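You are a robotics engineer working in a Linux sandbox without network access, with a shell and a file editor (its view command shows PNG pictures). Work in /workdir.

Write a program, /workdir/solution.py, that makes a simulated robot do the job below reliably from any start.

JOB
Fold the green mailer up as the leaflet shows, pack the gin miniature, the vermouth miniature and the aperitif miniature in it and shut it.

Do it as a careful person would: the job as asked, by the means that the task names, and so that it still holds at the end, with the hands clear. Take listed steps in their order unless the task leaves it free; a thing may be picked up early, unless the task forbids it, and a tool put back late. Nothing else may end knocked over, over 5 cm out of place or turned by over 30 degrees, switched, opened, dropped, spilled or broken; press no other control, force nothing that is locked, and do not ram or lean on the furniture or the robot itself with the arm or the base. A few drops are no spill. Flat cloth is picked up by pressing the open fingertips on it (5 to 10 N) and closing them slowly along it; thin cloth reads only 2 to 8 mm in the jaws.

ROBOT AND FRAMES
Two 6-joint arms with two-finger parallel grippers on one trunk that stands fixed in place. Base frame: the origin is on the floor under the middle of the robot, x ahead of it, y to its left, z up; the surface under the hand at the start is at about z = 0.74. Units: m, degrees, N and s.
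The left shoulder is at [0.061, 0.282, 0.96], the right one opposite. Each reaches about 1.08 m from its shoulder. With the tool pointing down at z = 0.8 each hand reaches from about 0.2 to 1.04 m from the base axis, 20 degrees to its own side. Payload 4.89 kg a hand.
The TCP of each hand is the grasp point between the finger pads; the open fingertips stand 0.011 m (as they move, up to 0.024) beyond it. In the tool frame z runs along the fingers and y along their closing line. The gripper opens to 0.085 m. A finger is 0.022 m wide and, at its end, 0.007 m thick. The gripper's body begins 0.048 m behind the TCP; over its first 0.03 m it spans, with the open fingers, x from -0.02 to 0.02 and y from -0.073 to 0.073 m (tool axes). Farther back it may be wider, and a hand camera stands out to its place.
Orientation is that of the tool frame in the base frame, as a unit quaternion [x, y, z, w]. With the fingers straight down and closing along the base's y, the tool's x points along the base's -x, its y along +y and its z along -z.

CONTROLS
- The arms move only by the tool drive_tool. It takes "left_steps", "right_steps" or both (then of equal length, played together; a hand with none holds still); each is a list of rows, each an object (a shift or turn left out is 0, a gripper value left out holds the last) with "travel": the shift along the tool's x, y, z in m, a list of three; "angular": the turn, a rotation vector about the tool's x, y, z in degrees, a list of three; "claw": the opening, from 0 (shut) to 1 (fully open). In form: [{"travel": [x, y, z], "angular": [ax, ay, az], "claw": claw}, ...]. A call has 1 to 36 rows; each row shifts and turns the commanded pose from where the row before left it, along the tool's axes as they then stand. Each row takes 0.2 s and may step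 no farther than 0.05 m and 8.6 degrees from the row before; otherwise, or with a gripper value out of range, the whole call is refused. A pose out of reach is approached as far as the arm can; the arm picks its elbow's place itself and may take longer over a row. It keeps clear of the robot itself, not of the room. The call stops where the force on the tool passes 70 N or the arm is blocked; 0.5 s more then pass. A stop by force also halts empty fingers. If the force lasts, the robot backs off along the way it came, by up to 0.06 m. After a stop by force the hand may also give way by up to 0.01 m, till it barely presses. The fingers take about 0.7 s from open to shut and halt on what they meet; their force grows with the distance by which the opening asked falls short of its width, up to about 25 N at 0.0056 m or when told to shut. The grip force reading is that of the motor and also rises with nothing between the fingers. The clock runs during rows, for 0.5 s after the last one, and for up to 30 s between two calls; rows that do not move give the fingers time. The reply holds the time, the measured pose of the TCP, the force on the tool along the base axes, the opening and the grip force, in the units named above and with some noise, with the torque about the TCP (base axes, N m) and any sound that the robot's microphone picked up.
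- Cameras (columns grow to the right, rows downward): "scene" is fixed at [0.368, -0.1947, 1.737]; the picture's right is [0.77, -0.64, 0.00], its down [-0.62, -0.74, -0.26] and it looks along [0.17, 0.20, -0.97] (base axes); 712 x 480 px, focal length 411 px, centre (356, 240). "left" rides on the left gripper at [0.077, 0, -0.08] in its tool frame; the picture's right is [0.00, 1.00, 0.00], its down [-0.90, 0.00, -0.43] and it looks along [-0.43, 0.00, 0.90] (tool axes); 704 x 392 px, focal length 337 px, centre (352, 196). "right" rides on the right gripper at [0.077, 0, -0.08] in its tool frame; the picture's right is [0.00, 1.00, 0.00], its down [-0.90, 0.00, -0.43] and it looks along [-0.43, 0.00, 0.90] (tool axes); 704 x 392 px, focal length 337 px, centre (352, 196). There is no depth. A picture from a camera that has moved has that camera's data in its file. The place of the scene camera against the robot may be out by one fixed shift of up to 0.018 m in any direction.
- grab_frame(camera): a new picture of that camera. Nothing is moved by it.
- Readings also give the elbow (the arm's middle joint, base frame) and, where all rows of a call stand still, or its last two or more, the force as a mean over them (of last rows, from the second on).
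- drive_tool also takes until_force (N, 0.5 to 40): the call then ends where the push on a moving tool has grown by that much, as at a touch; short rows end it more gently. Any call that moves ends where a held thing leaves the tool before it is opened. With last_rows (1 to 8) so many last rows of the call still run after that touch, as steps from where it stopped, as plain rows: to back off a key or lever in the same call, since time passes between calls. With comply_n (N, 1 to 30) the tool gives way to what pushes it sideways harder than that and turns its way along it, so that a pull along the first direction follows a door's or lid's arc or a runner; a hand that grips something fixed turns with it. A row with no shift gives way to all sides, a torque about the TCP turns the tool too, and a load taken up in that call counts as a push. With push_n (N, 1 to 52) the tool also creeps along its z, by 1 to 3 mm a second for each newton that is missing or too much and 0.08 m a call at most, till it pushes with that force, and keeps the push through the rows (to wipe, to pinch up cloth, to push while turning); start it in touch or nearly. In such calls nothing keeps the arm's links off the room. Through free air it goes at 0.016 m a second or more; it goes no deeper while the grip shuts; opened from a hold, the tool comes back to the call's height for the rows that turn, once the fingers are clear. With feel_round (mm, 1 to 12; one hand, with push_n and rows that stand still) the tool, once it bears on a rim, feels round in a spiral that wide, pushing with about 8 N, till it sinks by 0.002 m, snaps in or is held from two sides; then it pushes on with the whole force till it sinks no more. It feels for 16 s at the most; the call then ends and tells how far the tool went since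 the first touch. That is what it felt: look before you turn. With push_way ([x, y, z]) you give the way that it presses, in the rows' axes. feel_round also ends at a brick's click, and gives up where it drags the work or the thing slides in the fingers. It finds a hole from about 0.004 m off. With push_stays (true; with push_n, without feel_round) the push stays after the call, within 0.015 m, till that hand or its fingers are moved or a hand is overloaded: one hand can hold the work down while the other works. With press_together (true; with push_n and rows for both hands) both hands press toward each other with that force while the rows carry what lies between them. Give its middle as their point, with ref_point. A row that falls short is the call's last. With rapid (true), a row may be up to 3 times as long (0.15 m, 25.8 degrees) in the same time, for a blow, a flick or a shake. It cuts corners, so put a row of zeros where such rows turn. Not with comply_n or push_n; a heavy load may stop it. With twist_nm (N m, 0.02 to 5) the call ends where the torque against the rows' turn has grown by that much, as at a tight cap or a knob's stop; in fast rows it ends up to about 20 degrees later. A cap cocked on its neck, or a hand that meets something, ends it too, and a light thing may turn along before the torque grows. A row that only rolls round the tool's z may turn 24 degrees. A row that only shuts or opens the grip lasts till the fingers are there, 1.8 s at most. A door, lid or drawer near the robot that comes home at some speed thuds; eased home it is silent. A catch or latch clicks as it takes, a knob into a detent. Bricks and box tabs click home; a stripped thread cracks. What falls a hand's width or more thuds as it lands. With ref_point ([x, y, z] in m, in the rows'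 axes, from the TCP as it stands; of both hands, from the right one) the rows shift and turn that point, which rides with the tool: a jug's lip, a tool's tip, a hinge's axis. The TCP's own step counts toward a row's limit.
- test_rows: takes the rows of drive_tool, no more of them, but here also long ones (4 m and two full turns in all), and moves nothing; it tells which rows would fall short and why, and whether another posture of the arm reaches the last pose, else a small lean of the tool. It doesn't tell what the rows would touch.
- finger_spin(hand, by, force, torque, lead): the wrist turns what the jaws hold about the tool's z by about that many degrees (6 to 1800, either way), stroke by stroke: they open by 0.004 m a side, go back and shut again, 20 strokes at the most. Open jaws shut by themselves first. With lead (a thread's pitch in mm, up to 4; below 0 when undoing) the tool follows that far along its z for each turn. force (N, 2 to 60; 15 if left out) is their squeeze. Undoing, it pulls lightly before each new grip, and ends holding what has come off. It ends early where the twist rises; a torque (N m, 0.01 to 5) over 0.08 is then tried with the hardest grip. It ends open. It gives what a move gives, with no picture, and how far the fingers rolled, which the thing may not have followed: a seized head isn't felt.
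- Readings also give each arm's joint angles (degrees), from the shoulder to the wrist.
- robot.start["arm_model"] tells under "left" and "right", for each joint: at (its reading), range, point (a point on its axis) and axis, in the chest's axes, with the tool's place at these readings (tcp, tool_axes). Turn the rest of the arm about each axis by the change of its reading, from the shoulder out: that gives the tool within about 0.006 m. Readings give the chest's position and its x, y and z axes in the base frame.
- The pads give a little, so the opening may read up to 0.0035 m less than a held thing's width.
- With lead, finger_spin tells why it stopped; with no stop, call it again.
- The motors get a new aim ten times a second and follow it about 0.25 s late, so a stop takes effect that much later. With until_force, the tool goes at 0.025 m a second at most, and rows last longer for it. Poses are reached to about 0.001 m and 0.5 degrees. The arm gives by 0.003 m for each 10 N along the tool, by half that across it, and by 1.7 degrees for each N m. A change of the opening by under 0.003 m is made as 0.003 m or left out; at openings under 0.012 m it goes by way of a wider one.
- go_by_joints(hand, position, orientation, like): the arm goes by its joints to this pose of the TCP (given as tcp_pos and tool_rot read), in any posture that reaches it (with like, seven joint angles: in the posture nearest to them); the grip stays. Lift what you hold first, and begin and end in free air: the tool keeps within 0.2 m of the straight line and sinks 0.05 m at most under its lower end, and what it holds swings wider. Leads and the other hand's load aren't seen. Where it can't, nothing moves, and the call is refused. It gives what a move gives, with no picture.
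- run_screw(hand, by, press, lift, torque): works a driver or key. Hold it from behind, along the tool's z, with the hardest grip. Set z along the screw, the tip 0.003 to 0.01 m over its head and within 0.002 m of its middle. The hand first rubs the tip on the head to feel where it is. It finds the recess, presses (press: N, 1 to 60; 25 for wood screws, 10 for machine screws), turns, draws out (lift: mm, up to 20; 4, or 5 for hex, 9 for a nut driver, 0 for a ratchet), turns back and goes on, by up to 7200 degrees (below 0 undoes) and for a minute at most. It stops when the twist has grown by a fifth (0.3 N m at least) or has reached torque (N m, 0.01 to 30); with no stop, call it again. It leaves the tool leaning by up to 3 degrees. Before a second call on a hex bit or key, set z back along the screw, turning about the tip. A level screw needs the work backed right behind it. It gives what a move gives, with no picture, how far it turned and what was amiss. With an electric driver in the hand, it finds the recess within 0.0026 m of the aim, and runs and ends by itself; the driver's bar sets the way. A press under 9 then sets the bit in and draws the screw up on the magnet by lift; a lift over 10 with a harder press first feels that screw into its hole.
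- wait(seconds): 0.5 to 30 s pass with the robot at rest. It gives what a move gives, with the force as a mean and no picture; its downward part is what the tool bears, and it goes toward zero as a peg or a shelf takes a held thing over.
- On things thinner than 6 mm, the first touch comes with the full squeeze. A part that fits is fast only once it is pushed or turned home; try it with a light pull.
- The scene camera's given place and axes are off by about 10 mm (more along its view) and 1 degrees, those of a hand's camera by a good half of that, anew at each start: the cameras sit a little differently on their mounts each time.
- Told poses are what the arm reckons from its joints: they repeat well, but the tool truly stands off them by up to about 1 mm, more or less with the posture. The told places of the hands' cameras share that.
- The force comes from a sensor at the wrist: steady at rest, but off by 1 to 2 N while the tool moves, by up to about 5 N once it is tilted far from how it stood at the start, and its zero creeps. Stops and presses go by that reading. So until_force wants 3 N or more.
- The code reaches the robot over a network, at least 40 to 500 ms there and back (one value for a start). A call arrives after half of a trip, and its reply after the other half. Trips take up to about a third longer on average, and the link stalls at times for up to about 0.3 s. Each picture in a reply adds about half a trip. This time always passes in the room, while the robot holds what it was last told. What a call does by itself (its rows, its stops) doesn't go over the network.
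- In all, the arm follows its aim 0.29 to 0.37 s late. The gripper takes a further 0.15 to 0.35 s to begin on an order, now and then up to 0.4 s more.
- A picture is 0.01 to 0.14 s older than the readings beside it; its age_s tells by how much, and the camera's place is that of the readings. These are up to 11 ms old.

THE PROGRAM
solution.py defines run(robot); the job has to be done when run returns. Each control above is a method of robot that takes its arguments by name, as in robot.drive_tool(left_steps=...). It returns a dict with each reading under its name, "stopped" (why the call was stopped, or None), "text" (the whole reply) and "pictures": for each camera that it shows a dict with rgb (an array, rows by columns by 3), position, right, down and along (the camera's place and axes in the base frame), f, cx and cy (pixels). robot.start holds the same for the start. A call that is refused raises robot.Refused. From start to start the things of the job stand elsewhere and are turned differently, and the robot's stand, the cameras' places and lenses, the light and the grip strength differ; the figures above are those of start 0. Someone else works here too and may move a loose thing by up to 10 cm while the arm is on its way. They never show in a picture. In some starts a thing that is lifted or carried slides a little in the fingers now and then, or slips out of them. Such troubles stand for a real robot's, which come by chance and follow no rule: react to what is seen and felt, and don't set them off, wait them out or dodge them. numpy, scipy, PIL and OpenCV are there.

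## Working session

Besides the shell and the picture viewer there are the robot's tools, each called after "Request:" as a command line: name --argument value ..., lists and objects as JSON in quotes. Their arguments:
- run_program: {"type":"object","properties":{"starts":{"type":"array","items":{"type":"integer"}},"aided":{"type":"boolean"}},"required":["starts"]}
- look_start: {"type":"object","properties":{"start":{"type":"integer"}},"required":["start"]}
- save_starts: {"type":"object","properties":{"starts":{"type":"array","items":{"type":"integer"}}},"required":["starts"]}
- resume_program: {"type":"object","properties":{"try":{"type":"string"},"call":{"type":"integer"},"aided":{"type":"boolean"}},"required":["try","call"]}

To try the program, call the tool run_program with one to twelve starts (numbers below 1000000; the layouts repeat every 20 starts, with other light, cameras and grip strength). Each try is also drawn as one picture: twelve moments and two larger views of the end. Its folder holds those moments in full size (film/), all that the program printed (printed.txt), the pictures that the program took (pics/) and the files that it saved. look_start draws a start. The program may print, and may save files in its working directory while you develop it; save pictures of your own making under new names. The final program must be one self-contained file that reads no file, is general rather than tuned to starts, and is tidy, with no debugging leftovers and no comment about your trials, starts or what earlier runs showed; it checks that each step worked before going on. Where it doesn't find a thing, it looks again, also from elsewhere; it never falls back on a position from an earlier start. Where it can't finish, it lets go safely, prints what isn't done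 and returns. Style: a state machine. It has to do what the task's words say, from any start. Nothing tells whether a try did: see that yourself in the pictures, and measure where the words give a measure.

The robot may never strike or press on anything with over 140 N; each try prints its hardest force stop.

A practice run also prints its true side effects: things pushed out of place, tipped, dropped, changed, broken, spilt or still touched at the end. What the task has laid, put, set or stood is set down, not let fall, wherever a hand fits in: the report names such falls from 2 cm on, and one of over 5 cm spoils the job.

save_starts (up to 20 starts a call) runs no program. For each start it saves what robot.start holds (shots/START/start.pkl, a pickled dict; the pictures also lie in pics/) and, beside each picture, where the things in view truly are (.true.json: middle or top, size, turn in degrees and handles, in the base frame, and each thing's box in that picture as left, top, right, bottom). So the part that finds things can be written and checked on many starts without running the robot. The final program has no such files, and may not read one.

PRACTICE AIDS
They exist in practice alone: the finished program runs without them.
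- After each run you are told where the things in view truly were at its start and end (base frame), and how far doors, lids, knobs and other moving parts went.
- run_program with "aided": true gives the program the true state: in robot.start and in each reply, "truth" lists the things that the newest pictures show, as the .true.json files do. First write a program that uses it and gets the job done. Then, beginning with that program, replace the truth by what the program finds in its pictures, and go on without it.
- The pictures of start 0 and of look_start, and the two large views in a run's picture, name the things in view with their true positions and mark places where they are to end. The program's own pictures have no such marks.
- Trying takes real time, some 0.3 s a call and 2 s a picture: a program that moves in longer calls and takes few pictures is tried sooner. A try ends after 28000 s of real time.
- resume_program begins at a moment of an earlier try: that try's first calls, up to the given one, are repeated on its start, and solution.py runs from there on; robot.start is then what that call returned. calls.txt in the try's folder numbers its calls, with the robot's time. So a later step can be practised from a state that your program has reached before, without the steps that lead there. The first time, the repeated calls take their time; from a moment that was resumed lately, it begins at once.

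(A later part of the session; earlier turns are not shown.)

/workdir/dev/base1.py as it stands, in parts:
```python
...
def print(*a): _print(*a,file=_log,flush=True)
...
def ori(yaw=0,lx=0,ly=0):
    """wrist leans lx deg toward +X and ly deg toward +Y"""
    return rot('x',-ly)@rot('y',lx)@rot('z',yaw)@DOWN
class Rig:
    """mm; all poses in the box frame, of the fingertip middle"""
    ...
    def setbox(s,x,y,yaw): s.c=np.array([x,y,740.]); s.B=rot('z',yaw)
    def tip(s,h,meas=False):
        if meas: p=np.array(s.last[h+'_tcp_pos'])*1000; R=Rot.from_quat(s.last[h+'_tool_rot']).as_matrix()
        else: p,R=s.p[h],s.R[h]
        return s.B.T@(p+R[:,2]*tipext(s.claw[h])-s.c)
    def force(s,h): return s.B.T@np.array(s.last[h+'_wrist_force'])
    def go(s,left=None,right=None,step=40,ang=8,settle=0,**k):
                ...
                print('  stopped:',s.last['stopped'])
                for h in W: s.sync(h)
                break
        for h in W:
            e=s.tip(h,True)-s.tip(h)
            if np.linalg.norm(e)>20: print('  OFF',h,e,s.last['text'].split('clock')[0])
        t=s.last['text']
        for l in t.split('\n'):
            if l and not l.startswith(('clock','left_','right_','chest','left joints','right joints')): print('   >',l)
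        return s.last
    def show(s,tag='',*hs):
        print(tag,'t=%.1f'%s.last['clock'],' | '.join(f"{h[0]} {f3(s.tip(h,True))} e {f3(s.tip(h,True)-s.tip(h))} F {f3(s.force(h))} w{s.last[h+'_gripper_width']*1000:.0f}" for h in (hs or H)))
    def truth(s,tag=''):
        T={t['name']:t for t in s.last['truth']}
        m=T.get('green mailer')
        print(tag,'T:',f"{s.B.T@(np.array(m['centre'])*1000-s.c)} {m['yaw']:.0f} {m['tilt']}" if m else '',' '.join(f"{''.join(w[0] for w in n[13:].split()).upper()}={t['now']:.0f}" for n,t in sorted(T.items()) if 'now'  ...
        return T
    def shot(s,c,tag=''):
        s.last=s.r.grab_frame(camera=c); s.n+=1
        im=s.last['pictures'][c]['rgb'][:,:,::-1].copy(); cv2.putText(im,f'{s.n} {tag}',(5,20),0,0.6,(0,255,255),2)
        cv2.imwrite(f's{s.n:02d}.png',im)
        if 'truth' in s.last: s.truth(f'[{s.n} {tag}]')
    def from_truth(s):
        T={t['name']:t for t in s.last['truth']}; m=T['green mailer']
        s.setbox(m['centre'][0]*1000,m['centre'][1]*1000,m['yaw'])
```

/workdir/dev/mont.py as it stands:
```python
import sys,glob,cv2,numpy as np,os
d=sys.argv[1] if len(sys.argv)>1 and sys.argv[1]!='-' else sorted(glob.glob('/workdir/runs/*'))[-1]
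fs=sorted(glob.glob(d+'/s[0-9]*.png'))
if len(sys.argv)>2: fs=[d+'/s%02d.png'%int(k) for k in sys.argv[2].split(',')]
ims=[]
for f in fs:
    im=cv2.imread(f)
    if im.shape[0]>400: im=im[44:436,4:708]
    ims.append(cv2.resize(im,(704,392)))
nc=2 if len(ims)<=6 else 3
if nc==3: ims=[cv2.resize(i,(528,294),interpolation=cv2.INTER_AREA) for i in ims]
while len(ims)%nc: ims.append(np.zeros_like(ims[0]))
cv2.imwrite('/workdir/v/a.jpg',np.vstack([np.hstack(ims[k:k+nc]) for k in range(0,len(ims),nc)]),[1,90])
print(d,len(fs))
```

Request:
run_program --starts '[9]' --aided true

```text
start 9: the program ran to its end; ended at 32 s after 19 calls; force stops 0; side effects: kit box is still touched; picture: runs/007_start9/film.png
truly, at the start (base frame, m): green mailer middle [0.551, 0.015, 0.741], turned -80.0 degrees; gin miniature middle [0.777, 0.257, 0.75], turned 93.0 degrees; green mailer inside top [0.555, 0.016, 0.743], turned -80.0 degrees; vermouth miniature middle [0.693, 0.346, 0.75], turned -60.0 degrees; aperitif miniature middle [0.698, -0.203, 0.75], turned -96.0 degrees; green mailer right inner wall middle [0.584, -0.179, 0.741], turned to 0.0 degrees (shut 90.0, open 0.0); green mailer right wall top middle [0.578, -0.144, 0.741], turned to 0.0 degrees (shut 90.0, open 0.0); green mailer right back ear middle [0.659, -0.084, 0.741], turned to 0.0 degrees (shut 90.0, open 0.0); green mailer right outer wall middle [0.572, -0.109, 0.741], turned to -0.0 degrees (shut 90.0, open 0.0); green mailer right lid wing middle [0.748, -0.059, 0.741], turned to 0.0 degrees (shut 90.0, open 0.0); green mailer left inner wall middle [0.517, 0.21, 0.741], turned to 0.0 degrees (shut 90.0, open 0.0); green mailer right front ear middle [0.482, -0.115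, 0.741], turned to -0.0 degrees (shut 90.0, open 0.0); green mailer left wall top middle [0.523, 0.175, 0.741], turned to 0.0 degrees (shut 90.0, open 0.0); green mailer left back ear middle [0.62, 0.145, 0.741], turned to 0.0 degrees (shut 90.0, open 0.0); green mailer left outer wall middle [0.529, 0.139, 0.741], turned to -0.0 degrees (shut 90.0, open 0.0); green mailer back wall middle [0.641, 0.031, 0.741], turned to -0.0 degrees (shut 90.0, open 0.0)
truly, at the end (base frame, m): green mailer middle [0.554, 0.016, 0.741], turned -80.0 degrees; gin miniature middle [0.777, 0.257, 0.75], turned 93.0 degrees; green mailer inside top [0.557, 0.016, 0.743], turned -80.0 degrees; vermouth miniature middle [0.693, 0.346, 0.75], turned -60.0 degrees; aperitif miniature middle [0.698, -0.203, 0.75], turned -96.0 degrees; green mailer front wall middle [0.464, -0.001, 0.742], turned to 0.2 degrees (shut 90.0, open 0.0); green mailer back wall middle [0.644, 0.032, 0.741], turned to 0.0 degrees (shut 90.0, open 0.0); green mailer left outer wall middle [0.531, 0.14, 0.742], turned to 0.3 degrees (shut 90.0, open 0.0); green mailer right front ear middle [0.486, -0.115, 0.742], turned to 0.0 degrees (shut 90.0, open 0.0); green mailer left back ear middle [0.621, 0.146, 0.742], turned to 0.0 degrees (shut 90.0, open 0.0); green mailer left front ear middle [0.444, 0.114, 0.742], turned to 0.0 degrees (shut 90.0, open 0.0); green mailer left wall top middle [0.525, 0.175, 0.742], turned to -0.0 degrees (shut 90.0, open 0.0); green mailer right outer wall middle [0.576, -0.108, 0.742], turned to 0.3 degrees (shut 90.0, open 0.0); green mailer right back ear middle [0.663, -0.082, 0.742], turned to 0.0 degrees (shut 90.0, open 0.0); green mailer left inner wall middle [0.518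, 0.21, 0.742], turned to -0.0 degrees (shut 90.0, open 0.0); green mailer lid middle [0.732, 0.048, 0.742], turned to -0.0 degrees (shut 90.0, open 0.0)
truly, parts that move: green mailer right inner wall turns from 90 (shut) to 0 (open) degrees: 0 at the start, 0 to 0 on the way, 0 at the end; green mailer right wall top turns from 90 (shut) to 0 (open) degrees: 0 at the start, 0 to 0 on the way, 0 at the end; green mailer right back ear turns from 90 (shut) to 0 (open) degrees: 0 at the start, 0 to 0 on the way, 0 at the end; green mailer right outer wall turns from 90 (shut) to 0 (open) degrees: -0 at the start, -0 to 0.3 on the way, 0.3 at the end; green mailer right lid wing turns from 90 (shut) to 0 (open) degrees: 0 at the start, 0 to 0 on the way, 0 at the end; green mailer left inner wall turns from 90 (shut) to 0 (open) degrees: 0 at the start, 0 to 0 on the way, -0 at the end; green mailer right front ear turns from 90 (shut) to 0 (open) degrees: -0 at the start, -0 to -0 on the way, 0 at the end; green mailer left wall top turns from 90 (shut) to 0 (open) degrees: 0 at the start, 0 to 0 on the way, -0 at the end
```

```bash
cd /workdir; dev/L; python3 dev/mont.py
```

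```text
 t=6.0 l -19.6,5.3,5.9 e 0.4,0.3,14.9 F -1.9,-6.9,36.5 w86 | r 25.2,-145.0,0.2 e 0.2,-0.0,0.2 F 0.4,0.0,0.3 w0
[1 ] T: [0. 0. 1.] -80 0 
Ry-136.0 t=7.5 r 25.1,-136.4,0.3 e 0.1,-0.4,0.3 F 0.8,-0.5,-0.5 w0
Ry-132.0 t=8.8 r 25.7,-135.4,0.8 e 0.7,-3.4,0.8 F 1.2,-7.5,1.6 w0
Ry-131.0 t=10.1 r 25.8,-135.1,0.8 e 0.8,-4.1,0.8 F 0.5,-8.6,1.3 w0
Ry-130.0 t=11.4 r 25.9,-134.8,0.7 e 0.9,-4.8,0.7 F 0.9,-11.3,4.7 w0
Ry-129.0 t=12.7 r 26.4,-133.8,0.7 e 1.4,-4.8,0.7 F 2.8,-11.8,2.8 w0
Ry-128.0 t=14.1 r 26.4,-133.5,0.7 e 1.4,-5.5,0.7 F 3.0,-14.2,3.7 w0
a2 t=15.6 r 26.5,-133.5,1.2 e 1.5,-5.5,-0.8 F 2.3,-11.3,0.2 w0
 T: [-0.6  2.1  1. ] -80 0 FW=1
a4 t=17.1 r 26.3,-133.0,2.9 e 1.3,-5.1,-1.2 F 2.9,-11.3,-0.8 w0
 T: [-0.6  2.1  1. ] -80 0 FW=2
a6 t=18.6 r 26.5,-132.9,4.6 e 1.5,-5.3,-1.5 F 2.2,-11.0,-1.1 w0
 T: [-0.6  2.1  1. ] -80 0 FW=4
a8 t=20.1 r 26.3,-132.7,7.1 e 1.3,-5.3,-1.0 F 2.4,-10.6,-1.5 w0
 T: [-0.6  2.1  1. ] -80 0 FW=6
a10 t=21.7 r 26.6,-132.4,8.4 e 1.6,-5.2,-1.7 F 2.0,-10.3,-1.3 w0
 T: [-0.6  2.1  1. ] -80 0 FW=7
a14 t=23.4 r 26.3,-131.6,12.6 e 1.3,-5.3,-1.4 F 2.9,-11.3,-1.5 w0
 T: [-0.6  2.1  1. ] -80 0 FW=11
a20 t=25.3 r 25.6,-124.9,20.3 e 0.6,-0.4,0.4 F 0.5,-0.6,-0.2 w0
 T: [-0.5  3.1  1. ] -80 0 
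a30 t=27.4 r 25.6,-120.8,29.4 e 0.6,-0.6,0.4 F 0.8,0.1,-0.7 w0
 T: [-0.5  3.1  1. ] -80 0 
a45 t=29.9 r 25.3,-111.5,41.7 e 0.3,-0.5,0.7 F 0.3,-0.2,-0.7 w0
 T: [-0.5  3.1  1. ] -80 0 
a60 t=32.2 r 25.9,-99.5,40.6 e 0.9,-0.5,0.4 F 0.3,0.1,0.0 w0
 T: [-0.5  3.1  1. ] -80 0 
/workdir/runs/007_start9 1
```

```bash
cd /workdir; cat dev/base1.py > solution.py; cat >> solution.py <<'EOF'
def run(robot):
    G=Rig(robot); G.from_truth()
    OL=ori(90,-25,0); OR=ori(0,0,2); X=25
    G.go(left=[([-20,5,100],OL,1),([-20,5,15],OL)],right=[([X,-135,100],OR,0),([X,-145,10],OR)])
    G.go(left=[([-20,4,-11],OL)],right=[([X,-145,0],OR)],settle=2,step=5); G.show()
    G.shot('right')
    def arc(a,r0): return ([X,-59-11-r0*np.cos(np.radians(a)),0.+r0*np.sin(np.radians(a))],OR)
    r0=58
    G.go(right=[arc(0,r0)],settle=2,step=5); G.show('in')
    G.go(right=[arc(10,r0)],settle=2,step=3); G.show('up'); G.truth()
    G.go(right=[arc(4,r0),arc(4,68),arc(0,68)],settle=2,step=3); G.show('out'); G.truth()
    G.go(right=[arc(0,r0)],settle=2,step=5); G.show('in'); G.truth()
    for a in (5,10,15,20,25,30,40,50):
        G.go(right=[arc(a,r0)],settle=3,step=3); G.show('a%d'%a,'right'); T=G.truth()
    if T['green mailer front wall']['now']<20: return
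    G.shot('right'); G.shot('left')
    OL=ori(0,-30,20)
    G.go(right=[([X,-135,44],OR)],settle=2,step=15); G.truth('   back')
    G.go(left=[([-20,5,20],None),([0,35,20],OL,0),([0,35,-5],OL)],step=10)
    G.go(right=[([X,-135,20],OR),([X,-110,20],OR),([X,-100,40],OR)],settle=2,step=15); G.truth('   re')
    for y in (-90,-80,-70,-60,-50,-40):
        G.go(right=[([X,y,40],OR)],settle=3,step=10); G.show('y%d'%y,'right'); G.truth()
        G.go(right=[([X,-135,40],OR)],settle=2,step=15); G.truth('   back')
    robot.wait(seconds=20); G.shot('right')
    G.go(left=[([-10,45,100],OL)],right=[([X,-135,100],OR)])
EOF
```

```text
(no output)
```

Request:
run_program --starts '[9]' --aided true

```text
start 9: the program ran to its end; ended at 29 s after 15 calls; force stops 1, the hardest at 70 N; side effects: kit box is still touched; picture: runs/008_start9/film.png
truly, at the start (base frame, m): green mailer middle [0.551, 0.015, 0.741], turned -80.0 degrees; gin miniature middle [0.777, 0.257, 0.75], turned 93.0 degrees; green mailer inside top [0.555, 0.016, 0.743], turned -80.0 degrees; vermouth miniature middle [0.693, 0.346, 0.75], turned -60.0 degrees; aperitif miniature middle [0.698, -0.203, 0.75], turned -96.0 degrees; green mailer right inner wall middle [0.584, -0.179, 0.741], turned to 0.0 degrees (shut 90.0, open 0.0); green mailer right wall top middle [0.578, -0.144, 0.741], turned to 0.0 degrees (shut 90.0, open 0.0); green mailer right back ear middle [0.659, -0.084, 0.741], turned to 0.0 degrees (shut 90.0, open 0.0); green mailer right outer wall middle [0.572, -0.109, 0.741], turned to -0.0 degrees (shut 90.0, open 0.0); green mailer right lid wing middle [0.748, -0.059, 0.741], turned to 0.0 degrees (shut 90.0, open 0.0); green mailer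 left inner wall middle [0.517, 0.21, 0.741], turned to 0.0 degrees (shut 90.0, open 0.0); green mailer right front ear middle [0.482, -0.115, 0.741], turned to -0.0 degrees (shut 90.0, open 0.0); green mailer left wall top middle [0.523, 0.175, 0.741], turned to 0.0 degrees (shut 90.0, open 0.0); green mailer left back ear middle [0.62, 0.145, 0.741], turned to 0.0 degrees (shut 90.0, open 0.0); green mailer left outer wall middle [0.529, 0.139, 0.741], turned to -0.0 degrees (shut 90.0, open 0.0); green mailer back wall middle [0.641, 0.031, 0.741], turned to -0.0 degrees (shut 90.0, open 0.0)
truly, at the end (base frame, m): green mailer middle [0.557, 0.016, 0.741], turned -79.0 degrees; gin miniature middle [0.777, 0.257, 0.75], turned 93.0 degrees; green mailer inside top [0.561, 0.017, 0.743], turned -79.0 degrees; vermouth miniature middle [0.693, 0.346, 0.75], turned -60.0 degrees; aperitif miniature middle [0.7, -0.203, 0.75], turned -96.0 degrees; green mailer front wall middle [0.467, -0.001, 0.742], turned to 0.8 degrees (shut 90.0, open 0.0); green mailer back wall middle [0.647, 0.034, 0.741], turned to -0.0 degrees (shut 90.0, open 0.0); green mailer left outer wall middle [0.533, 0.14, 0.742], turned to 0.1 degrees (shut 90.0, open 0.0); green mailer right front ear middle [0.49, -0.115, 0.742], turned to 0.0 degrees (shut 90.0, open 0.0); green mailer left back ear middle [0.623, 0.148, 0.742], turned to 0.1 degrees (shut 90.0, open 0.0); green mailer left front ear middle [0.446, 0.114, 0.742], turned to 0.1 degrees (shut 90.0, open 0.0); green mailer left wall top middle [0.526, 0.175, 0.742], turned to -0.0 degrees (shut 90.0, open 0.0); green mailer right outer wall middle [0.58, -0.107, 0.742], turned to 0.2 degrees (shut 90.0, open 0.0); green mailer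 right back ear middle [0.667, -0.081, 0.742], turned to 0.3 degrees (shut 90.0, open 0.0); green mailer left inner wall middle [0.52, 0.21, 0.742], turned to -0.0 degrees (shut 90.0, open 0.0); green mailer lid middle [0.735, 0.051, 0.741], turned to 0.0 degrees (shut 90.0, open 0.0)
truly, parts that move: green mailer right inner wall turns from 90 (shut) to 0 (open) degrees: 0 at the start, 0 to 0 on the way, 0 at the end; green mailer right wall top turns from 90 (shut) to 0 (open) degrees: 0 at the start, 0 to 0 on the way, 0 at the end; green mailer right back ear turns from 90 (shut) to 0 (open) degrees: 0 at the start, 0 to 0.3 on the way, 0.3 at the end; green mailer right outer wall turns from 90 (shut) to 0 (open) degrees: -0 at the start, -0 to 0.3 on the way, 0.2 at the end; green mailer right lid wing turns from 90 (shut) to 0 (open) degrees: 0 at the start, 0 to 0 on the way, 0 at the end; green mailer left inner wall turns from 90 (shut) to 0 (open) degrees: 0 at the start, 0 to 0 on the way, -0 at the end; green mailer right front ear turns from 90 (shut) to 0 (open) degrees: -0 at the start, -0 to -0 on the way, 0 at the end; green mailer left wall top turns from 90 (shut) to 0 (open) degrees: 0 at the start, 0 to 0 on the way, -0 at the end
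```

```bash
cd /workdir; dev/L; python3 dev/mont.py
```

```text
 t=6.2 l -19.6,4.8,5.9 e 0.4,0.8,16.9 F -1.9,-4.2,40.8 w86 | r 25.0,-145.2,0.2 e 0.0,-0.2,0.2 F 0.5,-0.3,0.0 w0
[1 ] T: [0. 0. 1.] -80 0 
  stopped: stopped in row 6 (left hand): the force on the tool passed its limit at 70 N (the readings are from after the stop); the commanded pose is now the measured one
   > stops so far: 1, the hardest at 70 N
   > stopped in row 6 (left hand): the force on the tool passed its limit at 70 N (the readings are from after the stop); the commanded pose is now the measured one
in t=8.0 l -20.4,6.4,6.5 e -0.4,2.4,17.5 F -0.8,0.5,5.5 w86 | r 26.0,-133.1,0.4 e 0.0,0.0,0.0 F 0.7,-0.6,3.3 w0
   > stops so far: 1, the hardest at 70 N
up t=9.9 l -19.7,6.4,6.6 e 0.3,2.4,17.6 F -0.3,0.9,3.6 w85 | r 24.8,-127.7,9.9 e -0.2,-0.6,-0.2 F 0.2,-0.0,-0.8 w0
 T: [-0.5  3.1  1. ] -79 0 
   > stops so far: 1, the hardest at 70 N
out t=12.9 l -19.7,6.4,6.6 e 0.3,2.4,17.6 F 0.0,0.8,3.7 w85 | r 24.7,-138.3,0.4 e -0.3,-0.3,0.4 F 0.0,0.8,0.8 w0
 T: [-0.5  3.1  1. ] -79 0 
   > stops so far: 1, the hardest at 70 N
in t=14.4 l -19.4,6.5,6.6 e 0.6,2.5,17.6 F 0.4,1.6,3.1 w86 | r 24.8,-129.6,0.4 e -0.2,-1.6,0.4 F 0.6,-4.7,3.7 w0
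 T: [-0.1  5.1  1. ] -79 0 
   > stops so far: 1, the hardest at 70 N
a5 t=16.1 r 24.6,-129.2,3.9 e -0.4,-1.4,-1.2 F 0.5,-2.8,-0.5 w0
 T: [0.1 6.1 1. ] -79 0 FW=3
   > stops so far: 1, the hardest at 70 N
a10 t=17.8 r 25.0,-127.9,9.5 e 0.0,-0.7,-0.6 F 0.4,-0.6,-0.9 w0
 T: [0.1 6.1 1. ] -79 0 FW=1
   > stops so far: 1, the hardest at 70 N
a15 t=19.5 r 25.0,-127.0,14.8 e -0.0,-1.0,-0.2 F 0.3,-0.5,-1.2 w0
 T: [0.1 6.1 1. ] -79 0 FW=1
   > stops so far: 1, the hardest at 70 N
a20 t=21.2 r 25.1,-124.8,19.2 e 0.1,-0.3,-0.6 F 0.8,-0.3,-0.5 w0
 T: [0.1 6.1 1. ] -79 0 FW=1
   > stops so far: 1, the hardest at 70 N
a25 t=23.0 r 25.0,-122.8,23.8 e -0.0,-0.2,-0.7 F 0.4,-0.5,-1.0 w0
 T: [0.1 6.1 1. ] -79 0 FW=1
   > stops so far: 1, the hardest at 70 N
a30 t=24.7 r 25.1,-120.7,28.0 e 0.1,-0.5,-1.0 F 0.4,-0.3,-0.8 w0
 T: [0.1 6.1 1. ] -79 0 FW=1
   > stops so far: 1, the hardest at 70 N
a40 t=26.8 r 24.9,-114.7,36.5 e -0.1,-0.3,-0.8 F 0.7,-0.2,-0.6 w0
 T: [0.1 6.1 1. ] -79 0 FW=1
   > stops so far: 1, the hardest at 70 N
a50 t=28.9 r 24.2,-107.2,43.8 e -0.8,0.0,-0.6 F 0.5,-0.6,-0.6 w0
 T: [0.1 6.1 1. ] -79 0 FW=1
/workdir/runs/008_start9 1
```

View /workdir/runs/008_start9/film/04_8s.png

```text
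The path /workdir/runs/008_start9/film/04_8s.png does not exist. Please provide a valid path.
```

```bash
cd /workdir; ls runs/008_start9/film; sed -i "s/'left joints','right joints'))/'left joints','right joints','stops so far','stopped in'))/" dev/base1.py; cat dev/base1.py > solution.py; cat >> solution.py <<'EOF'
def run(robot):
    G=Rig(robot); G.setbox(551,0,-90)
    for claw in (0,1):
      for lx,ly in ((0,0),(10,0),(20,0),(35,0),(50,0),(0,10),(0,25),(0,45),(25,25)):
        if claw==1 and lx: continue
        OL=ori(0,-lx,ly); OR=ori(0,lx,ly)
        z=7*np.sin(np.radians(lx))+11*np.sin(np.radians(ly))
        PL=[-370,-50]; PR=[340,-60]
        G.go(left=[(PL+[30],OL,claw)],right=[(PR+[30],OR,claw)])
        G.go(left=[(PL+[z+3],OL)],right=[(PR+[z+3],OR)],settle=1)
        out=[]
        for dz in (-3,-5):
            G.go(left=[(PL+[z+dz],OL)],right=[(PR+[z+dz],OR)],settle=3,step=3)
            out.append(' '.join('%s z%.2f F%.1f w%.1f'%(h[0],G.tip(h,True)[2],G.force(h)[2],G.last[h+'_gripper_width']*1000) for h in H))
        print(claw,lx,ly,'exp %.1f'%z,' | '.join(out))
        G.go(left=[(PL+[30],OL,claw)],right=[(PR+[30],OR,claw)])
    # look at the right hand from the left one
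    G.go(left=[([-370,-50,120],ori(0,0,0),1)],right=[([340,-60,120],ori(0,0,0),1)])
    G.go(left=[([-60,0,150],ori(-90,-60,0),1)],right=[([60,0,130],ori(90,0,0),1)])
    pics=[]
    for yaw,cl in ((90,1),(90,0.5),(90,0),(0,0),(-90,0)):
        G.go(right=[([60,0,130],ori(yaw,0,0),cl)],settle=5); G.shot('left'); pics.append(G.last)
    pickle.dump(pics,open('pics.pkl','wb'))
EOF
```

```text
00_0s.png
01_0s.png
02_6s.png
03_6s.png
04_13s.png
05_13s.png
06_20s.png
07_20s.png
08_25s.png
09_25s.png
10_29s.png
11_29s.png
```

Request:
run_program --starts '[9]'

```text
start 9: the program ran to its end; ended at 110 s after 77 calls; force stops 1, the hardest at 70 N; side effects: none; picture: runs/009_start9/film.png
truly, at the start (base frame, m): green mailer middle [0.551, 0.015, 0.741], turned -80.0 degrees; gin miniature middle [0.777, 0.257, 0.75], turned 93.0 degrees; green mailer inside top [0.555, 0.016, 0.743], turned -80.0 degrees; vermouth miniature middle [0.693, 0.346, 0.75], turned -60.0 degrees; aperitif miniature middle [0.698, -0.203, 0.75], turned -96.0 degrees; green mailer right inner wall middle [0.584, -0.179, 0.741], turned to 0.0 degrees (shut 90.0, open 0.0); green mailer right wall top middle [0.578, -0.144, 0.741], turned to 0.0 degrees (shut 90.0, open 0.0); green mailer right back ear middle [0.659, -0.084, 0.741], turned to 0.0 degrees (shut 90.0, open 0.0); green mailer right outer wall middle [0.572, -0.109, 0.741], turned to -0.0 degrees (shut 90.0, open 0.0); green mailer right lid wing middle [0.748, -0.059, 0.741], turned to 0.0 degrees (shut 90.0, open 0.0); green mailer left inner wall middle [0.517, 0.21, 0.741], turned to 0.0 degrees (shut 90.0, open 0.0); green mailer right front ear middle [0.482, -0.115, 0.741], turned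 to -0.0 degrees (shut 90.0, open 0.0); green mailer left wall top middle [0.523, 0.175, 0.741], turned to 0.0 degrees (shut 90.0, open 0.0); green mailer left back ear middle [0.62, 0.145, 0.741], turned to 0.0 degrees (shut 90.0, open 0.0); green mailer left outer wall middle [0.529, 0.139, 0.741], turned to -0.0 degrees (shut 90.0, open 0.0); green mailer back wall middle [0.641, 0.031, 0.741], turned to -0.0 degrees (shut 90.0, open 0.0)
truly, at the end (base frame, m): green mailer middle [0.551, 0.015, 0.741], turned -80.0 degrees; gin miniature middle [0.777, 0.257, 0.75], turned 93.0 degrees; green mailer inside top [0.555, 0.016, 0.743], turned -80.0 degrees; vermouth miniature middle [0.693, 0.346, 0.75], turned -60.0 degrees; aperitif miniature middle [0.698, -0.203, 0.75], turned -96.0 degrees; green mailer right outer wall middle [0.572, -0.109, 0.741], turned to -0.0 degrees (shut 90.0, open 0.0); green mailer left outer wall middle [0.529, 0.139, 0.741], turned to -0.0 degrees (shut 90.0, open 0.0); green mailer right front ear middle [0.482, -0.115, 0.741], turned to -0.0 degrees (shut 90.0, open 0.0); green mailer right wall top middle [0.578, -0.144, 0.741], turned to 0.0 degrees (shut 90.0, open 0.0); green mailer back wall middle [0.641, 0.031, 0.741], turned to -0.0 degrees (shut 90.0, open 0.0); green mailer left back ear middle [0.62, 0.145, 0.741], turned to 0.0 degrees (shut 90.0, open 0.0); green mailer front wall middle [0.461, 0.0, 0.741], turned to 0.0 degrees (shut 90.0, open 0.0); green mailer right back ear middle [0.659, -0.084, 0.741], turned to 0.0 degrees (shut 90.0, open 0.0); green mailer left wall top middle [0.523, 0.175, 0.741], turned to 0.0 degrees (shut 90.0, open 0.0); green mailer left front ear middle [0.442, 0.114, 0.741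], turned to -0.0 degrees (shut 90.0, open 0.0); green mailer right inner wall middle [0.584, -0.179, 0.741], turned to 0.0 degrees (shut 90.0, open 0.0)
truly, parts that move: green mailer right inner wall turns from 90 (shut) to 0 (open) degrees: 0 at the start, 0 to 0 on the way, 0 at the end; green mailer right wall top turns from 90 (shut) to 0 (open) degrees: 0 at the start, 0 to 0 on the way, 0 at the end; green mailer right back ear turns from 90 (shut) to 0 (open) degrees: 0 at the start, 0 to 0 on the way, 0 at the end; green mailer right outer wall turns from 90 (shut) to 0 (open) degrees: -0 at the start, -0 to -0 on the way, -0 at the end; green mailer right lid wing turns from 90 (shut) to 0 (open) degrees: 0 at the start, 0 to 0 on the way, 0 at the end; green mailer left inner wall turns from 90 (shut) to 0 (open) degrees: 0 at the start, 0 to 0 on the way, 0 at the end; green mailer right front ear turns from 90 (shut) to 0 (open) degrees: -0 at the start, -0 to -0 on the way, -0 at the end; green mailer left wall top turns from 90 (shut) to 0 (open) degrees: 0 at the start, 0 to 0 on the way, 0 at the end
```

```bash
cd /workdir; dev/L; python3 dev/mont.py
```

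```text
0 0 0 exp 0.0 l z-0.92 F5.7 w0.0 r z-2.02 F2.5 w0.0 | l z-0.92 F11.3 w0.0 r z-4.32 F2.1 w0.0
0 10 0 exp 1.2 l z0.06 F3.7 w0.0 r z-1.12 F4.3 w0.0 | l z-0.03 F11.6 w0.0 r z-3.02 F4.6 w0.0
0 20 0 exp 2.4 l z0.55 F4.8 w0.0 r z1.23 F5.9 w0.0 | l z0.57 F9.2 w0.0 r z-1.12 F5.1 w0.0
0 35 0 exp 4.0 l z1.88 F2.9 w0.0 r z2.57 F7.3 w0.0 | l z1.83 F9.4 w0.0 r z2.50 F14.5 w0.0
  stopped: stopped in row 2 (left hand): the force on the tool passed its limit at 70 N (the readings are from after the stop); the commanded pose is now the measured one
0 50 0 exp 5.4 l z7.81 F25.0 w0.0 r z4.50 F9.0 w0.0 | l z6.83 F29.0 w0.0 r z4.53 F17.5 w0.0
0 0 10 exp 1.9 l z1.14 F6.5 w0.0 r z-0.03 F2.0 w0.0 | l z1.14 F11.9 w0.0 r z-1.94 F1.7 w0.0
0 0 25 exp 4.6 l z3.85 F7.3 w0.0 r z2.47 F0.3 w0.0 | l z3.85 F13.6 w0.0 r z0.57 F0.9 w0.0
0 0 45 exp 7.8 l z7.08 F8.8 w0.0 r z5.15 F-0.6 w0.0 | l z7.08 F14.7 w0.0 r z3.55 F0.1 w0.0
0 25 25 exp 7.6 l z5.58 F4.1 w0.0 r z6.15 F3.7 w0.0 | l z5.52 F9.6 w0.0 r z6.08 F9.7 w0.0
1 0 0 exp 0.0 l z-0.90 F4.6 w85.7 r z0.20 F5.9 w85.7 | l z-1.00 F11.1 w85.7 r z0.10 F10.5 w85.7
1 0 10 exp 1.9 l z1.07 F5.1 w85.7 r z1.77 F6.2 w85.7 | l z0.96 F11.2 w85.7 r z1.67 F10.5 w85.7
1 0 25 exp 4.6 l z3.92 F5.7 w85.7 r z4.63 F6.3 w85.7 | l z3.94 F12.9 w85.7 r z4.53 F11.0 w85.7
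1 0 45 exp 7.8 l z7.17 F8.3 w85.2 r z7.89 F5.6 w85.7 | l z7.07 F14.6 w85.7 r z7.89 F12.0 w85.7
/workdir/runs/009_start9 5
```

View /workdir/v/a.jpg

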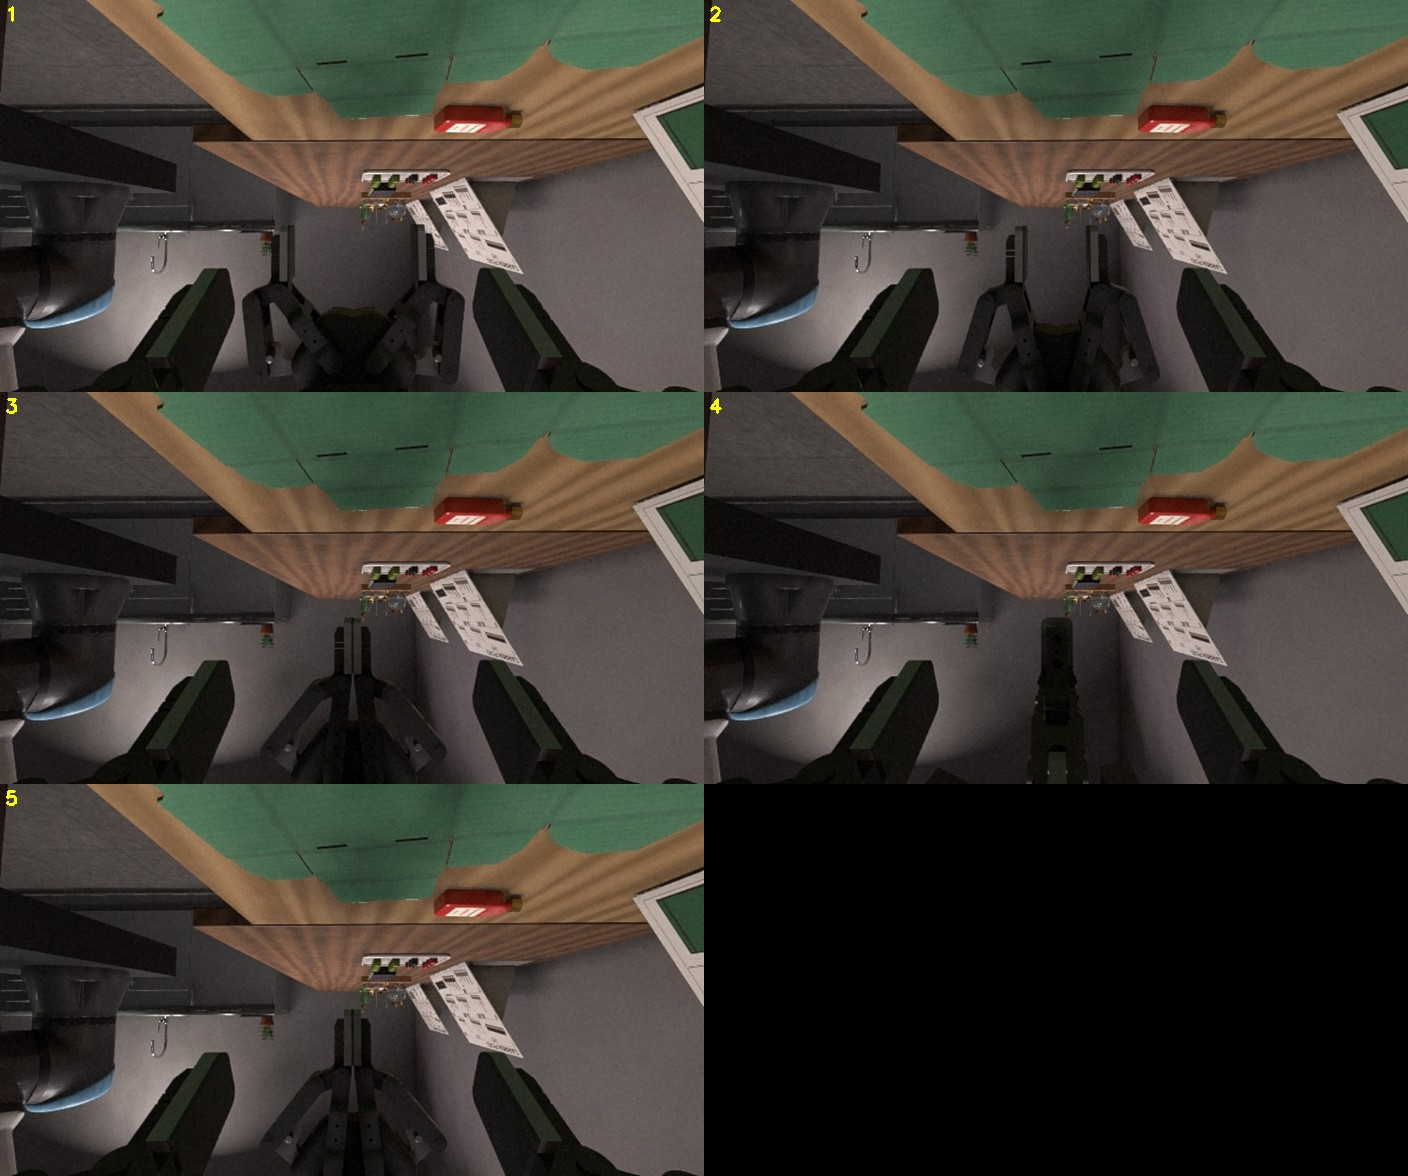

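```bash
cd /workdir; cat dev/base1.py > solution.py; cat >> solution.py <<'EOF'
def run(robot):
    G=Rig(robot); G.from_truth()
    OL=ori(90,-25,0); OR=ori(0,0,1); X=25
    G.go(left=[([-20,5,100],OL,1),([-20,5,15],OL)],right=[([X,-135,100],OR,0),([X,-145,10],OR)])
    G.go(left=[([-20,4,-4],OL)],right=[([X,-145,0],OR)],settle=2,step=5); G.show()
    G.shot('right')
    def arc(a,r0): return ([X,-59-11-r0*np.cos(np.radians(a)),0.+r0*np.sin(np.radians(a))],OR)
    r0=60
    G.go(right=[arc(0,r0)],settle=2,step=3); G.show('in')
    G.go(right=[arc(7,r0)],settle=2,step=3); G.show('up'); G.truth()
    G.go(right=[arc(4,r0),arc(4,68),arc(0,68)],settle=2,step=3); G.show('out'); G.truth()
    r0=59
    G.go(right=[arc(0,r0)],settle=2,step=3); G.show('in'); G.truth()
    for a in (5,10,15,20,25,30,40,50):
        G.go(right=[arc(a,r0)],settle=3,step=3); G.show('a%d'%a,'right'); T=G.truth()
    if T['green mailer front wall']['now']<20: return
    G.shot('right'); G.shot('left')
    OL=ori(0,-30,20)
    G.go(right=[([X,-135,44],OR)],settle=2,step=15); G.truth('   back')
    G.go(left=[([-20,5,20],None),([0,35,20],OL,0),([0,35,-3],OL)],step=10)
    G.go(right=[([X,-135,20],OR),([X,-110,20],OR),([X,-100,40],OR)],settle=2,step=15); G.truth('   re')
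    for y in (-90,-80,-70,-60,-50,-40):
        G.go(right=[([X,y,40],OR)],settle=3,step=10); G.show('y%d'%y,'right'); G.truth()
        G.go(right=[([X,-135,40],OR)],settle=2,step=15); G.truth('   back')
    robot.wait(seconds=20); G.shot('right')
    G.go(left=[([-10,45,100],OL)],right=[([X,-135,100],OR)])
EOF
```

```text
(no output)
```

Request:
run_program --starts '[9]' --aided true

```text
start 9: the program ran to its end; ended at 88 s after 35 calls; force stops 0; side effects: none; picture: runs/010_start9/film.png
truly, at the start (base frame, m): green mailer middle [0.551, 0.015, 0.741], turned -80.0 degrees; gin miniature middle [0.777, 0.257, 0.75], turned 93.0 degrees; green mailer inside top [0.555, 0.016, 0.743], turned -80.0 degrees; vermouth miniature middle [0.693, 0.346, 0.75], turned -60.0 degrees; aperitif miniature middle [0.698, -0.203, 0.75], turned -96.0 degrees; green mailer right inner wall middle [0.584, -0.179, 0.741], turned to 0.0 degrees (shut 90.0, open 0.0); green mailer right wall top middle [0.578, -0.144, 0.741], turned to 0.0 degrees (shut 90.0, open 0.0); green mailer right back ear middle [0.659, -0.084, 0.741], turned to 0.0 degrees (shut 90.0, open 0.0); green mailer right outer wall middle [0.572, -0.109, 0.741], turned to -0.0 degrees (shut 90.0, open 0.0); green mailer right lid wing middle [0.748, -0.059, 0.741], turned to 0.0 degrees (shut 90.0, open 0.0); green mailer left inner wall middle [0.517, 0.21, 0.741], turned to 0.0 degrees (shut 90.0, open 0.0); green mailer right front ear middle [0.482, -0.115, 0.741], turned to -0.0 degrees (shut 90.0, open 0.0); green mailer left wall top middle [0.523, 0.175, 0.741], turned to 0.0 degrees (shut 90.0, open 0.0); green mailer left back ear middle [0.62, 0.145, 0.741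], turned to 0.0 degrees (shut 90.0, open 0.0); green mailer left outer wall middle [0.529, 0.139, 0.741], turned to -0.0 degrees (shut 90.0, open 0.0); green mailer back wall middle [0.641, 0.031, 0.741], turned to -0.0 degrees (shut 90.0, open 0.0)
truly, at the end (base frame, m): green mailer middle [0.569, 0.018, 0.741], turned -80.0 degrees; green mailer inside top [0.572, 0.019, 0.743], turned -80.0 degrees; aperitif miniature middle [0.71, -0.204, 0.75], turned -97.0 degrees; green mailer front wall middle [0.481, 0.003, 0.754], turned to 22.5 degrees (shut 90.0, open 0.0); green mailer back wall middle [0.659, 0.034, 0.742], turned to 0.0 degrees (shut 90.0, open 0.0); green mailer right front ear middle [0.502, -0.112, 0.753], turned to 0.0 degrees (shut 90.0, open 0.0); green mailer left back ear middle [0.637, 0.148, 0.742], turned to 0.1 degrees (shut 90.0, open 0.0); green mailer left outer wall middle [0.547, 0.142, 0.742], turned to 0.2 degrees (shut 90.0, open 0.0); green mailer left wall top middle [0.541, 0.177, 0.742], turned to -0.1 degrees (shut 90.0, open 0.0); green mailer left front ear middle [0.462, 0.117, 0.753], turned to 0.0 degrees (shut 90.0, open 0.0); green mailer lid middle [0.747, 0.049, 0.742], turned to -0.0 degrees (shut 90.0, open 0.0); green mailer right back ear middle [0.677, -0.081, 0.742], turned to 0.3 degrees (shut 90.0, open 0.0); green mailer right outer wall middle [0.59, -0.106, 0.742], turned to 0.6 degrees (shut 90.0, open 0.0); green mailer left inner wall middle [0.535, 0.212, 0.742], turned to -0.1 degrees (shut 90.0, open 0.0); green mailer right wall top middle [0.596, -0.141, 0.742], turned to 0.4 degrees (shut 90.0, open 0.0); green mailer right lid wing middle [0.766, -0.055, 0.742], turned to 0.0 degrees (shut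 90.0, open 0.0)
truly, parts that move: green mailer right inner wall turns from 90 (shut) to 0 (open) degrees: 0 at the start, 0 to 0 on the way, 0 at the end; green mailer right wall top turns from 90 (shut) to 0 (open) degrees: 0 at the start, 0 to 0.4 on the way, 0.4 at the end; green mailer right back ear turns from 90 (shut) to 0 (open) degrees: 0 at the start, 0 to 0.3 on the way, 0.3 at the end; green mailer right outer wall turns from 90 (shut) to 0 (open) degrees: -0 at the start, -0 to 0.9 on the way, 0.6 at the end; green mailer right lid wing turns from 90 (shut) to 0 (open) degrees: 0 at the start, 0 to 0 on the way, 0 at the end; green mailer left inner wall turns from 90 (shut) to 0 (open) degrees: 0 at the start, -0.1 to 0 on the way, -0.1 at the end; green mailer right front ear turns from 90 (shut) to 0 (open) degrees: -0 at the start, -0 to -0 on the way, 0 at the end; green mailer left wall top turns from 90 (shut) to 0 (open) degrees: 0 at the start, -0.1 to 0 on the way, -0.1 at the end
```

```bash
cd /workdir; dev/L; python3 dev/mont.py
```

```text
 t=5.8 l -20.2,5.2,5.9 e -0.2,1.2,9.9 F -0.9,-1.6,24.2 w86 | r 25.5,-145.4,-0.0 e 0.5,-0.4,-0.0 F 1.0,0.6,1.6 w0
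[1 ] T: [0. 0. 1.] -80 0 
in t=8.1 l -20.2,5.8,5.9 e -0.2,1.8,9.9 F -0.9,0.8,23.0 w86 | r 25.8,-134.2,0.1 e 0.8,-4.2,0.1 F 1.2,-10.8,4.7 w0
up t=9.8 l -20.1,6.3,5.8 e -0.1,2.3,9.8 F -0.6,1.0,23.0 w86 | r 26.3,-132.9,6.3 e 1.3,-3.4,-1.0 F 2.6,-8.5,-1.9 w0
 T: [-0.6  2.1  1. ] -80 0 FW=5
out t=12.4 l -20.1,6.3,5.8 e -0.1,2.3,9.8 F -0.7,0.7,23.1 w86 | r 25.8,-138.8,0.3 e 0.8,-0.8,0.3 F 0.7,0.2,1.0 w0
 T: [-0.6  2.1  1. ] -80 0 FW=1
in t=14.1 l -20.2,6.3,5.8 e -0.2,2.3,9.8 F -0.6,1.5,22.6 w86 | r 25.7,-133.4,0.3 e 0.7,-4.4,0.3 F 0.6,-11.5,2.6 w0
 T: [-0.6  2.1  1. ] -80 0 FW=1
a5 t=15.8 r 26.0,-132.5,3.1 e 1.0,-3.8,-2.0 F 0.7,-9.2,-1.4 w0
 T: [-0.6  2.1  1. ] -80 0 FW=3
a10 t=17.5 r 26.1,-131.8,8.5 e 1.1,-3.7,-1.8 F 0.3,-8.9,-2.2 w0
 T: [-0.5  3.1  1. ] -80 0 FW=8
a15 t=19.2 r 26.2,-131.1,13.1 e 1.2,-4.1,-2.2 F 2.3,-8.1,-2.3 w0
 T: [-0.5  3.1  1. ] -80 0 FW=12
a20 t=20.9 r 26.3,-129.7,18.3 e 1.3,-4.3,-1.9 F 2.4,-10.0,-2.4 w0
 T: [-0.5  3.1  1. ] -80 0 FW=17
a25 t=22.7 r 26.3,-128.1,23.1 e 1.3,-4.6,-1.8 F 2.1,-9.5,-1.3 w0
 T: [-0.5  3.1  1. ] -80 0 FW=22
a30 t=24.4 r 26.1,-126.0,28.1 e 1.1,-4.9,-1.4 F 3.2,-11.1,0.3 w0
 T: [-0.5  3.1  1. ] -80 0 FW=26
a40 t=26.5 r 25.7,-119.8,36.8 e 0.7,-4.6,-1.1 F 0.4,-10.1,1.1 w0
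 T: [-0.3  4.1  1. ] -79 0 FW=34 LOW=1
a50 t=28.6 r 25.5,-112.4,45.8 e 0.5,-4.5,0.6 F 1.4,-12.1,5.9 w0
 T: [-0.3  4.1  1. ] -79 0 FW=45 LOW=1
[2 ] T: [-0.3  4.1  1. ] -79 0 FW=45 LOW=1
[3 ] T: [-0.3  4.1  1. ] -79 0 FW=45 LOW=1
   back T: [-0.3  4.1  1. ] -79 0 FW=19 LOW=1
   re T: [ 0.6 15.1  1. ] -80 0 FW=40 LOW=1 ROW=1
y-90 t=38.5 r 25.7,-92.7,39.7 e 0.7,-2.7,-0.3 F 1.2,-6.0,1.8 w0
 T: [ 0.3 19.2  1. ] -80 0 FW=51 ROW=1
   back T: [ 0.3 19.2  1. ] -80 0 FW=22 ROW=1
y-80 t=42.7 r 25.6,-80.7,39.6 e 0.6,-0.7,-0.4 F 0.7,-0.6,-0.7 w0
 T: [ 0.3 19.2  1. ] -80 0 FW=22 ROW=1
   back T: [ 0.3 19.2  1. ] -80 0 FW=22 ROW=1
y-70 t=47.3 r 25.1,-70.4,40.3 e 0.1,-0.4,0.3 F 0.4,-0.3,-0.3 w0
 T: [ 0.3 19.2  1. ] -80 0 FW=22 ROW=1
   back T: [ 0.3 19.2  1. ] -80 0 FW=22 ROW=1
y-60 t=52.4 r 25.5,-59.7,40.8 e 0.5,0.3,0.8 F 0.6,-0.4,-0.7 w0
 T: [ 0.3 19.2  1. ] -80 0 FW=22 ROW=1
   back T: [ 0.3 19.2  1. ] -80 0 FW=22 ROW=1
y-50 t=57.6 r 25.3,-50.9,40.4 e 0.3,-0.9,0.4 F 0.3,-0.7,-0.6 w0
 T: [ 0.3 19.2  1. ] -80 0 FW=22 ROW=1
   back T: [ 0.3 19.2  1. ] -80 0 FW=22 ROW=1
y-40 t=63.2 r 25.3,-41.1,41.5 e 0.3,-1.1,1.5 F -0.1,-0.6,-0.3 w0
 T: [ 0.3 19.2  1. ] -80 0 FW=22 ROW=1
   back T: [ 0.3 19.2  1. ] -80 0 FW=22 ROW=1
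[4 ] T: [ 0.3 19.2  1. ] -80 0 FW=22 ROW=1
/workdir/runs/010_start9 4
```

```bash
cd /workdir; cat dev/base1.py > solution.py; cat >> solution.py <<'EOF'
def run(robot):
    G=Rig(robot); G.from_truth()
    OL=ori(90,-25,0); OR=ori(0,0,1); X=25
    G.go(left=[([-20,5,100],OL,1),([-20,5,15],OL)],right=[([X,-135,100],OR,0),([X,-145,10],OR)])
    G.go(left=[([-20,4,-4],OL)],right=[([X,-145,0],OR)],settle=2,step=5)
    def arc(a,r0): return ([X,-59-11-r0*np.cos(np.radians(a)),0.+r0*np.sin(np.radians(a))],OR)
    r0=60
    G.go(right=[arc(0,r0),arc(7,r0),arc(7,r0),arc(4,r0),arc(4,68),arc(0,68),arc(0,59),arc(0,59)]+[arc(a,59) for a in (5,10,15,20,25,30,40,50)],step=3)
    G.go(right=[([X,-135,44],OR)],settle=2,step=15); G.shot('right','   back')
    OL=ori(0,-20,30)
    G.go(left=[([-20,5,20],None),([5,35,20],OL,0),([5,35,-4],OL)],step=10)
    G.go(right=[([X,-145,20],OR),([X,-145,10],OR),([X,-125,10],OR),([X,-110,25],OR),([X,-100,35],OR)],settle=2,step=10); G.truth('   re')
    for y,z,l in ((-90,35,0),(-80,40,0),(-70,45,0),(-60,45,0),(-50,45,10),(-40,45,10),(-30,40,10),(-22,35,10),(-18,28,10),(-15,20,10)):
        G.go(right=[([X,y-15,z],OR),([X,y,z],OR)],settle=3,step=10); G.show('y%d'%y); G.truth()
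        G.go(right=[([X,y-15,z+5],OR),([X,-90,45],OR),([X,-130,30],OR)],settle=2,step=15); G.truth('   back')
        G.go(right=[([X,-90,35],OR)],step=15)
    G.go(right=[([X,-130,30],OR)],step=15)
    robot.wait(seconds=20); G.shot('right')
    G.go(left=[([-10,45,100],OL)],right=[([X,-135,100],OR)])
EOF
```

```text
(no output)
```

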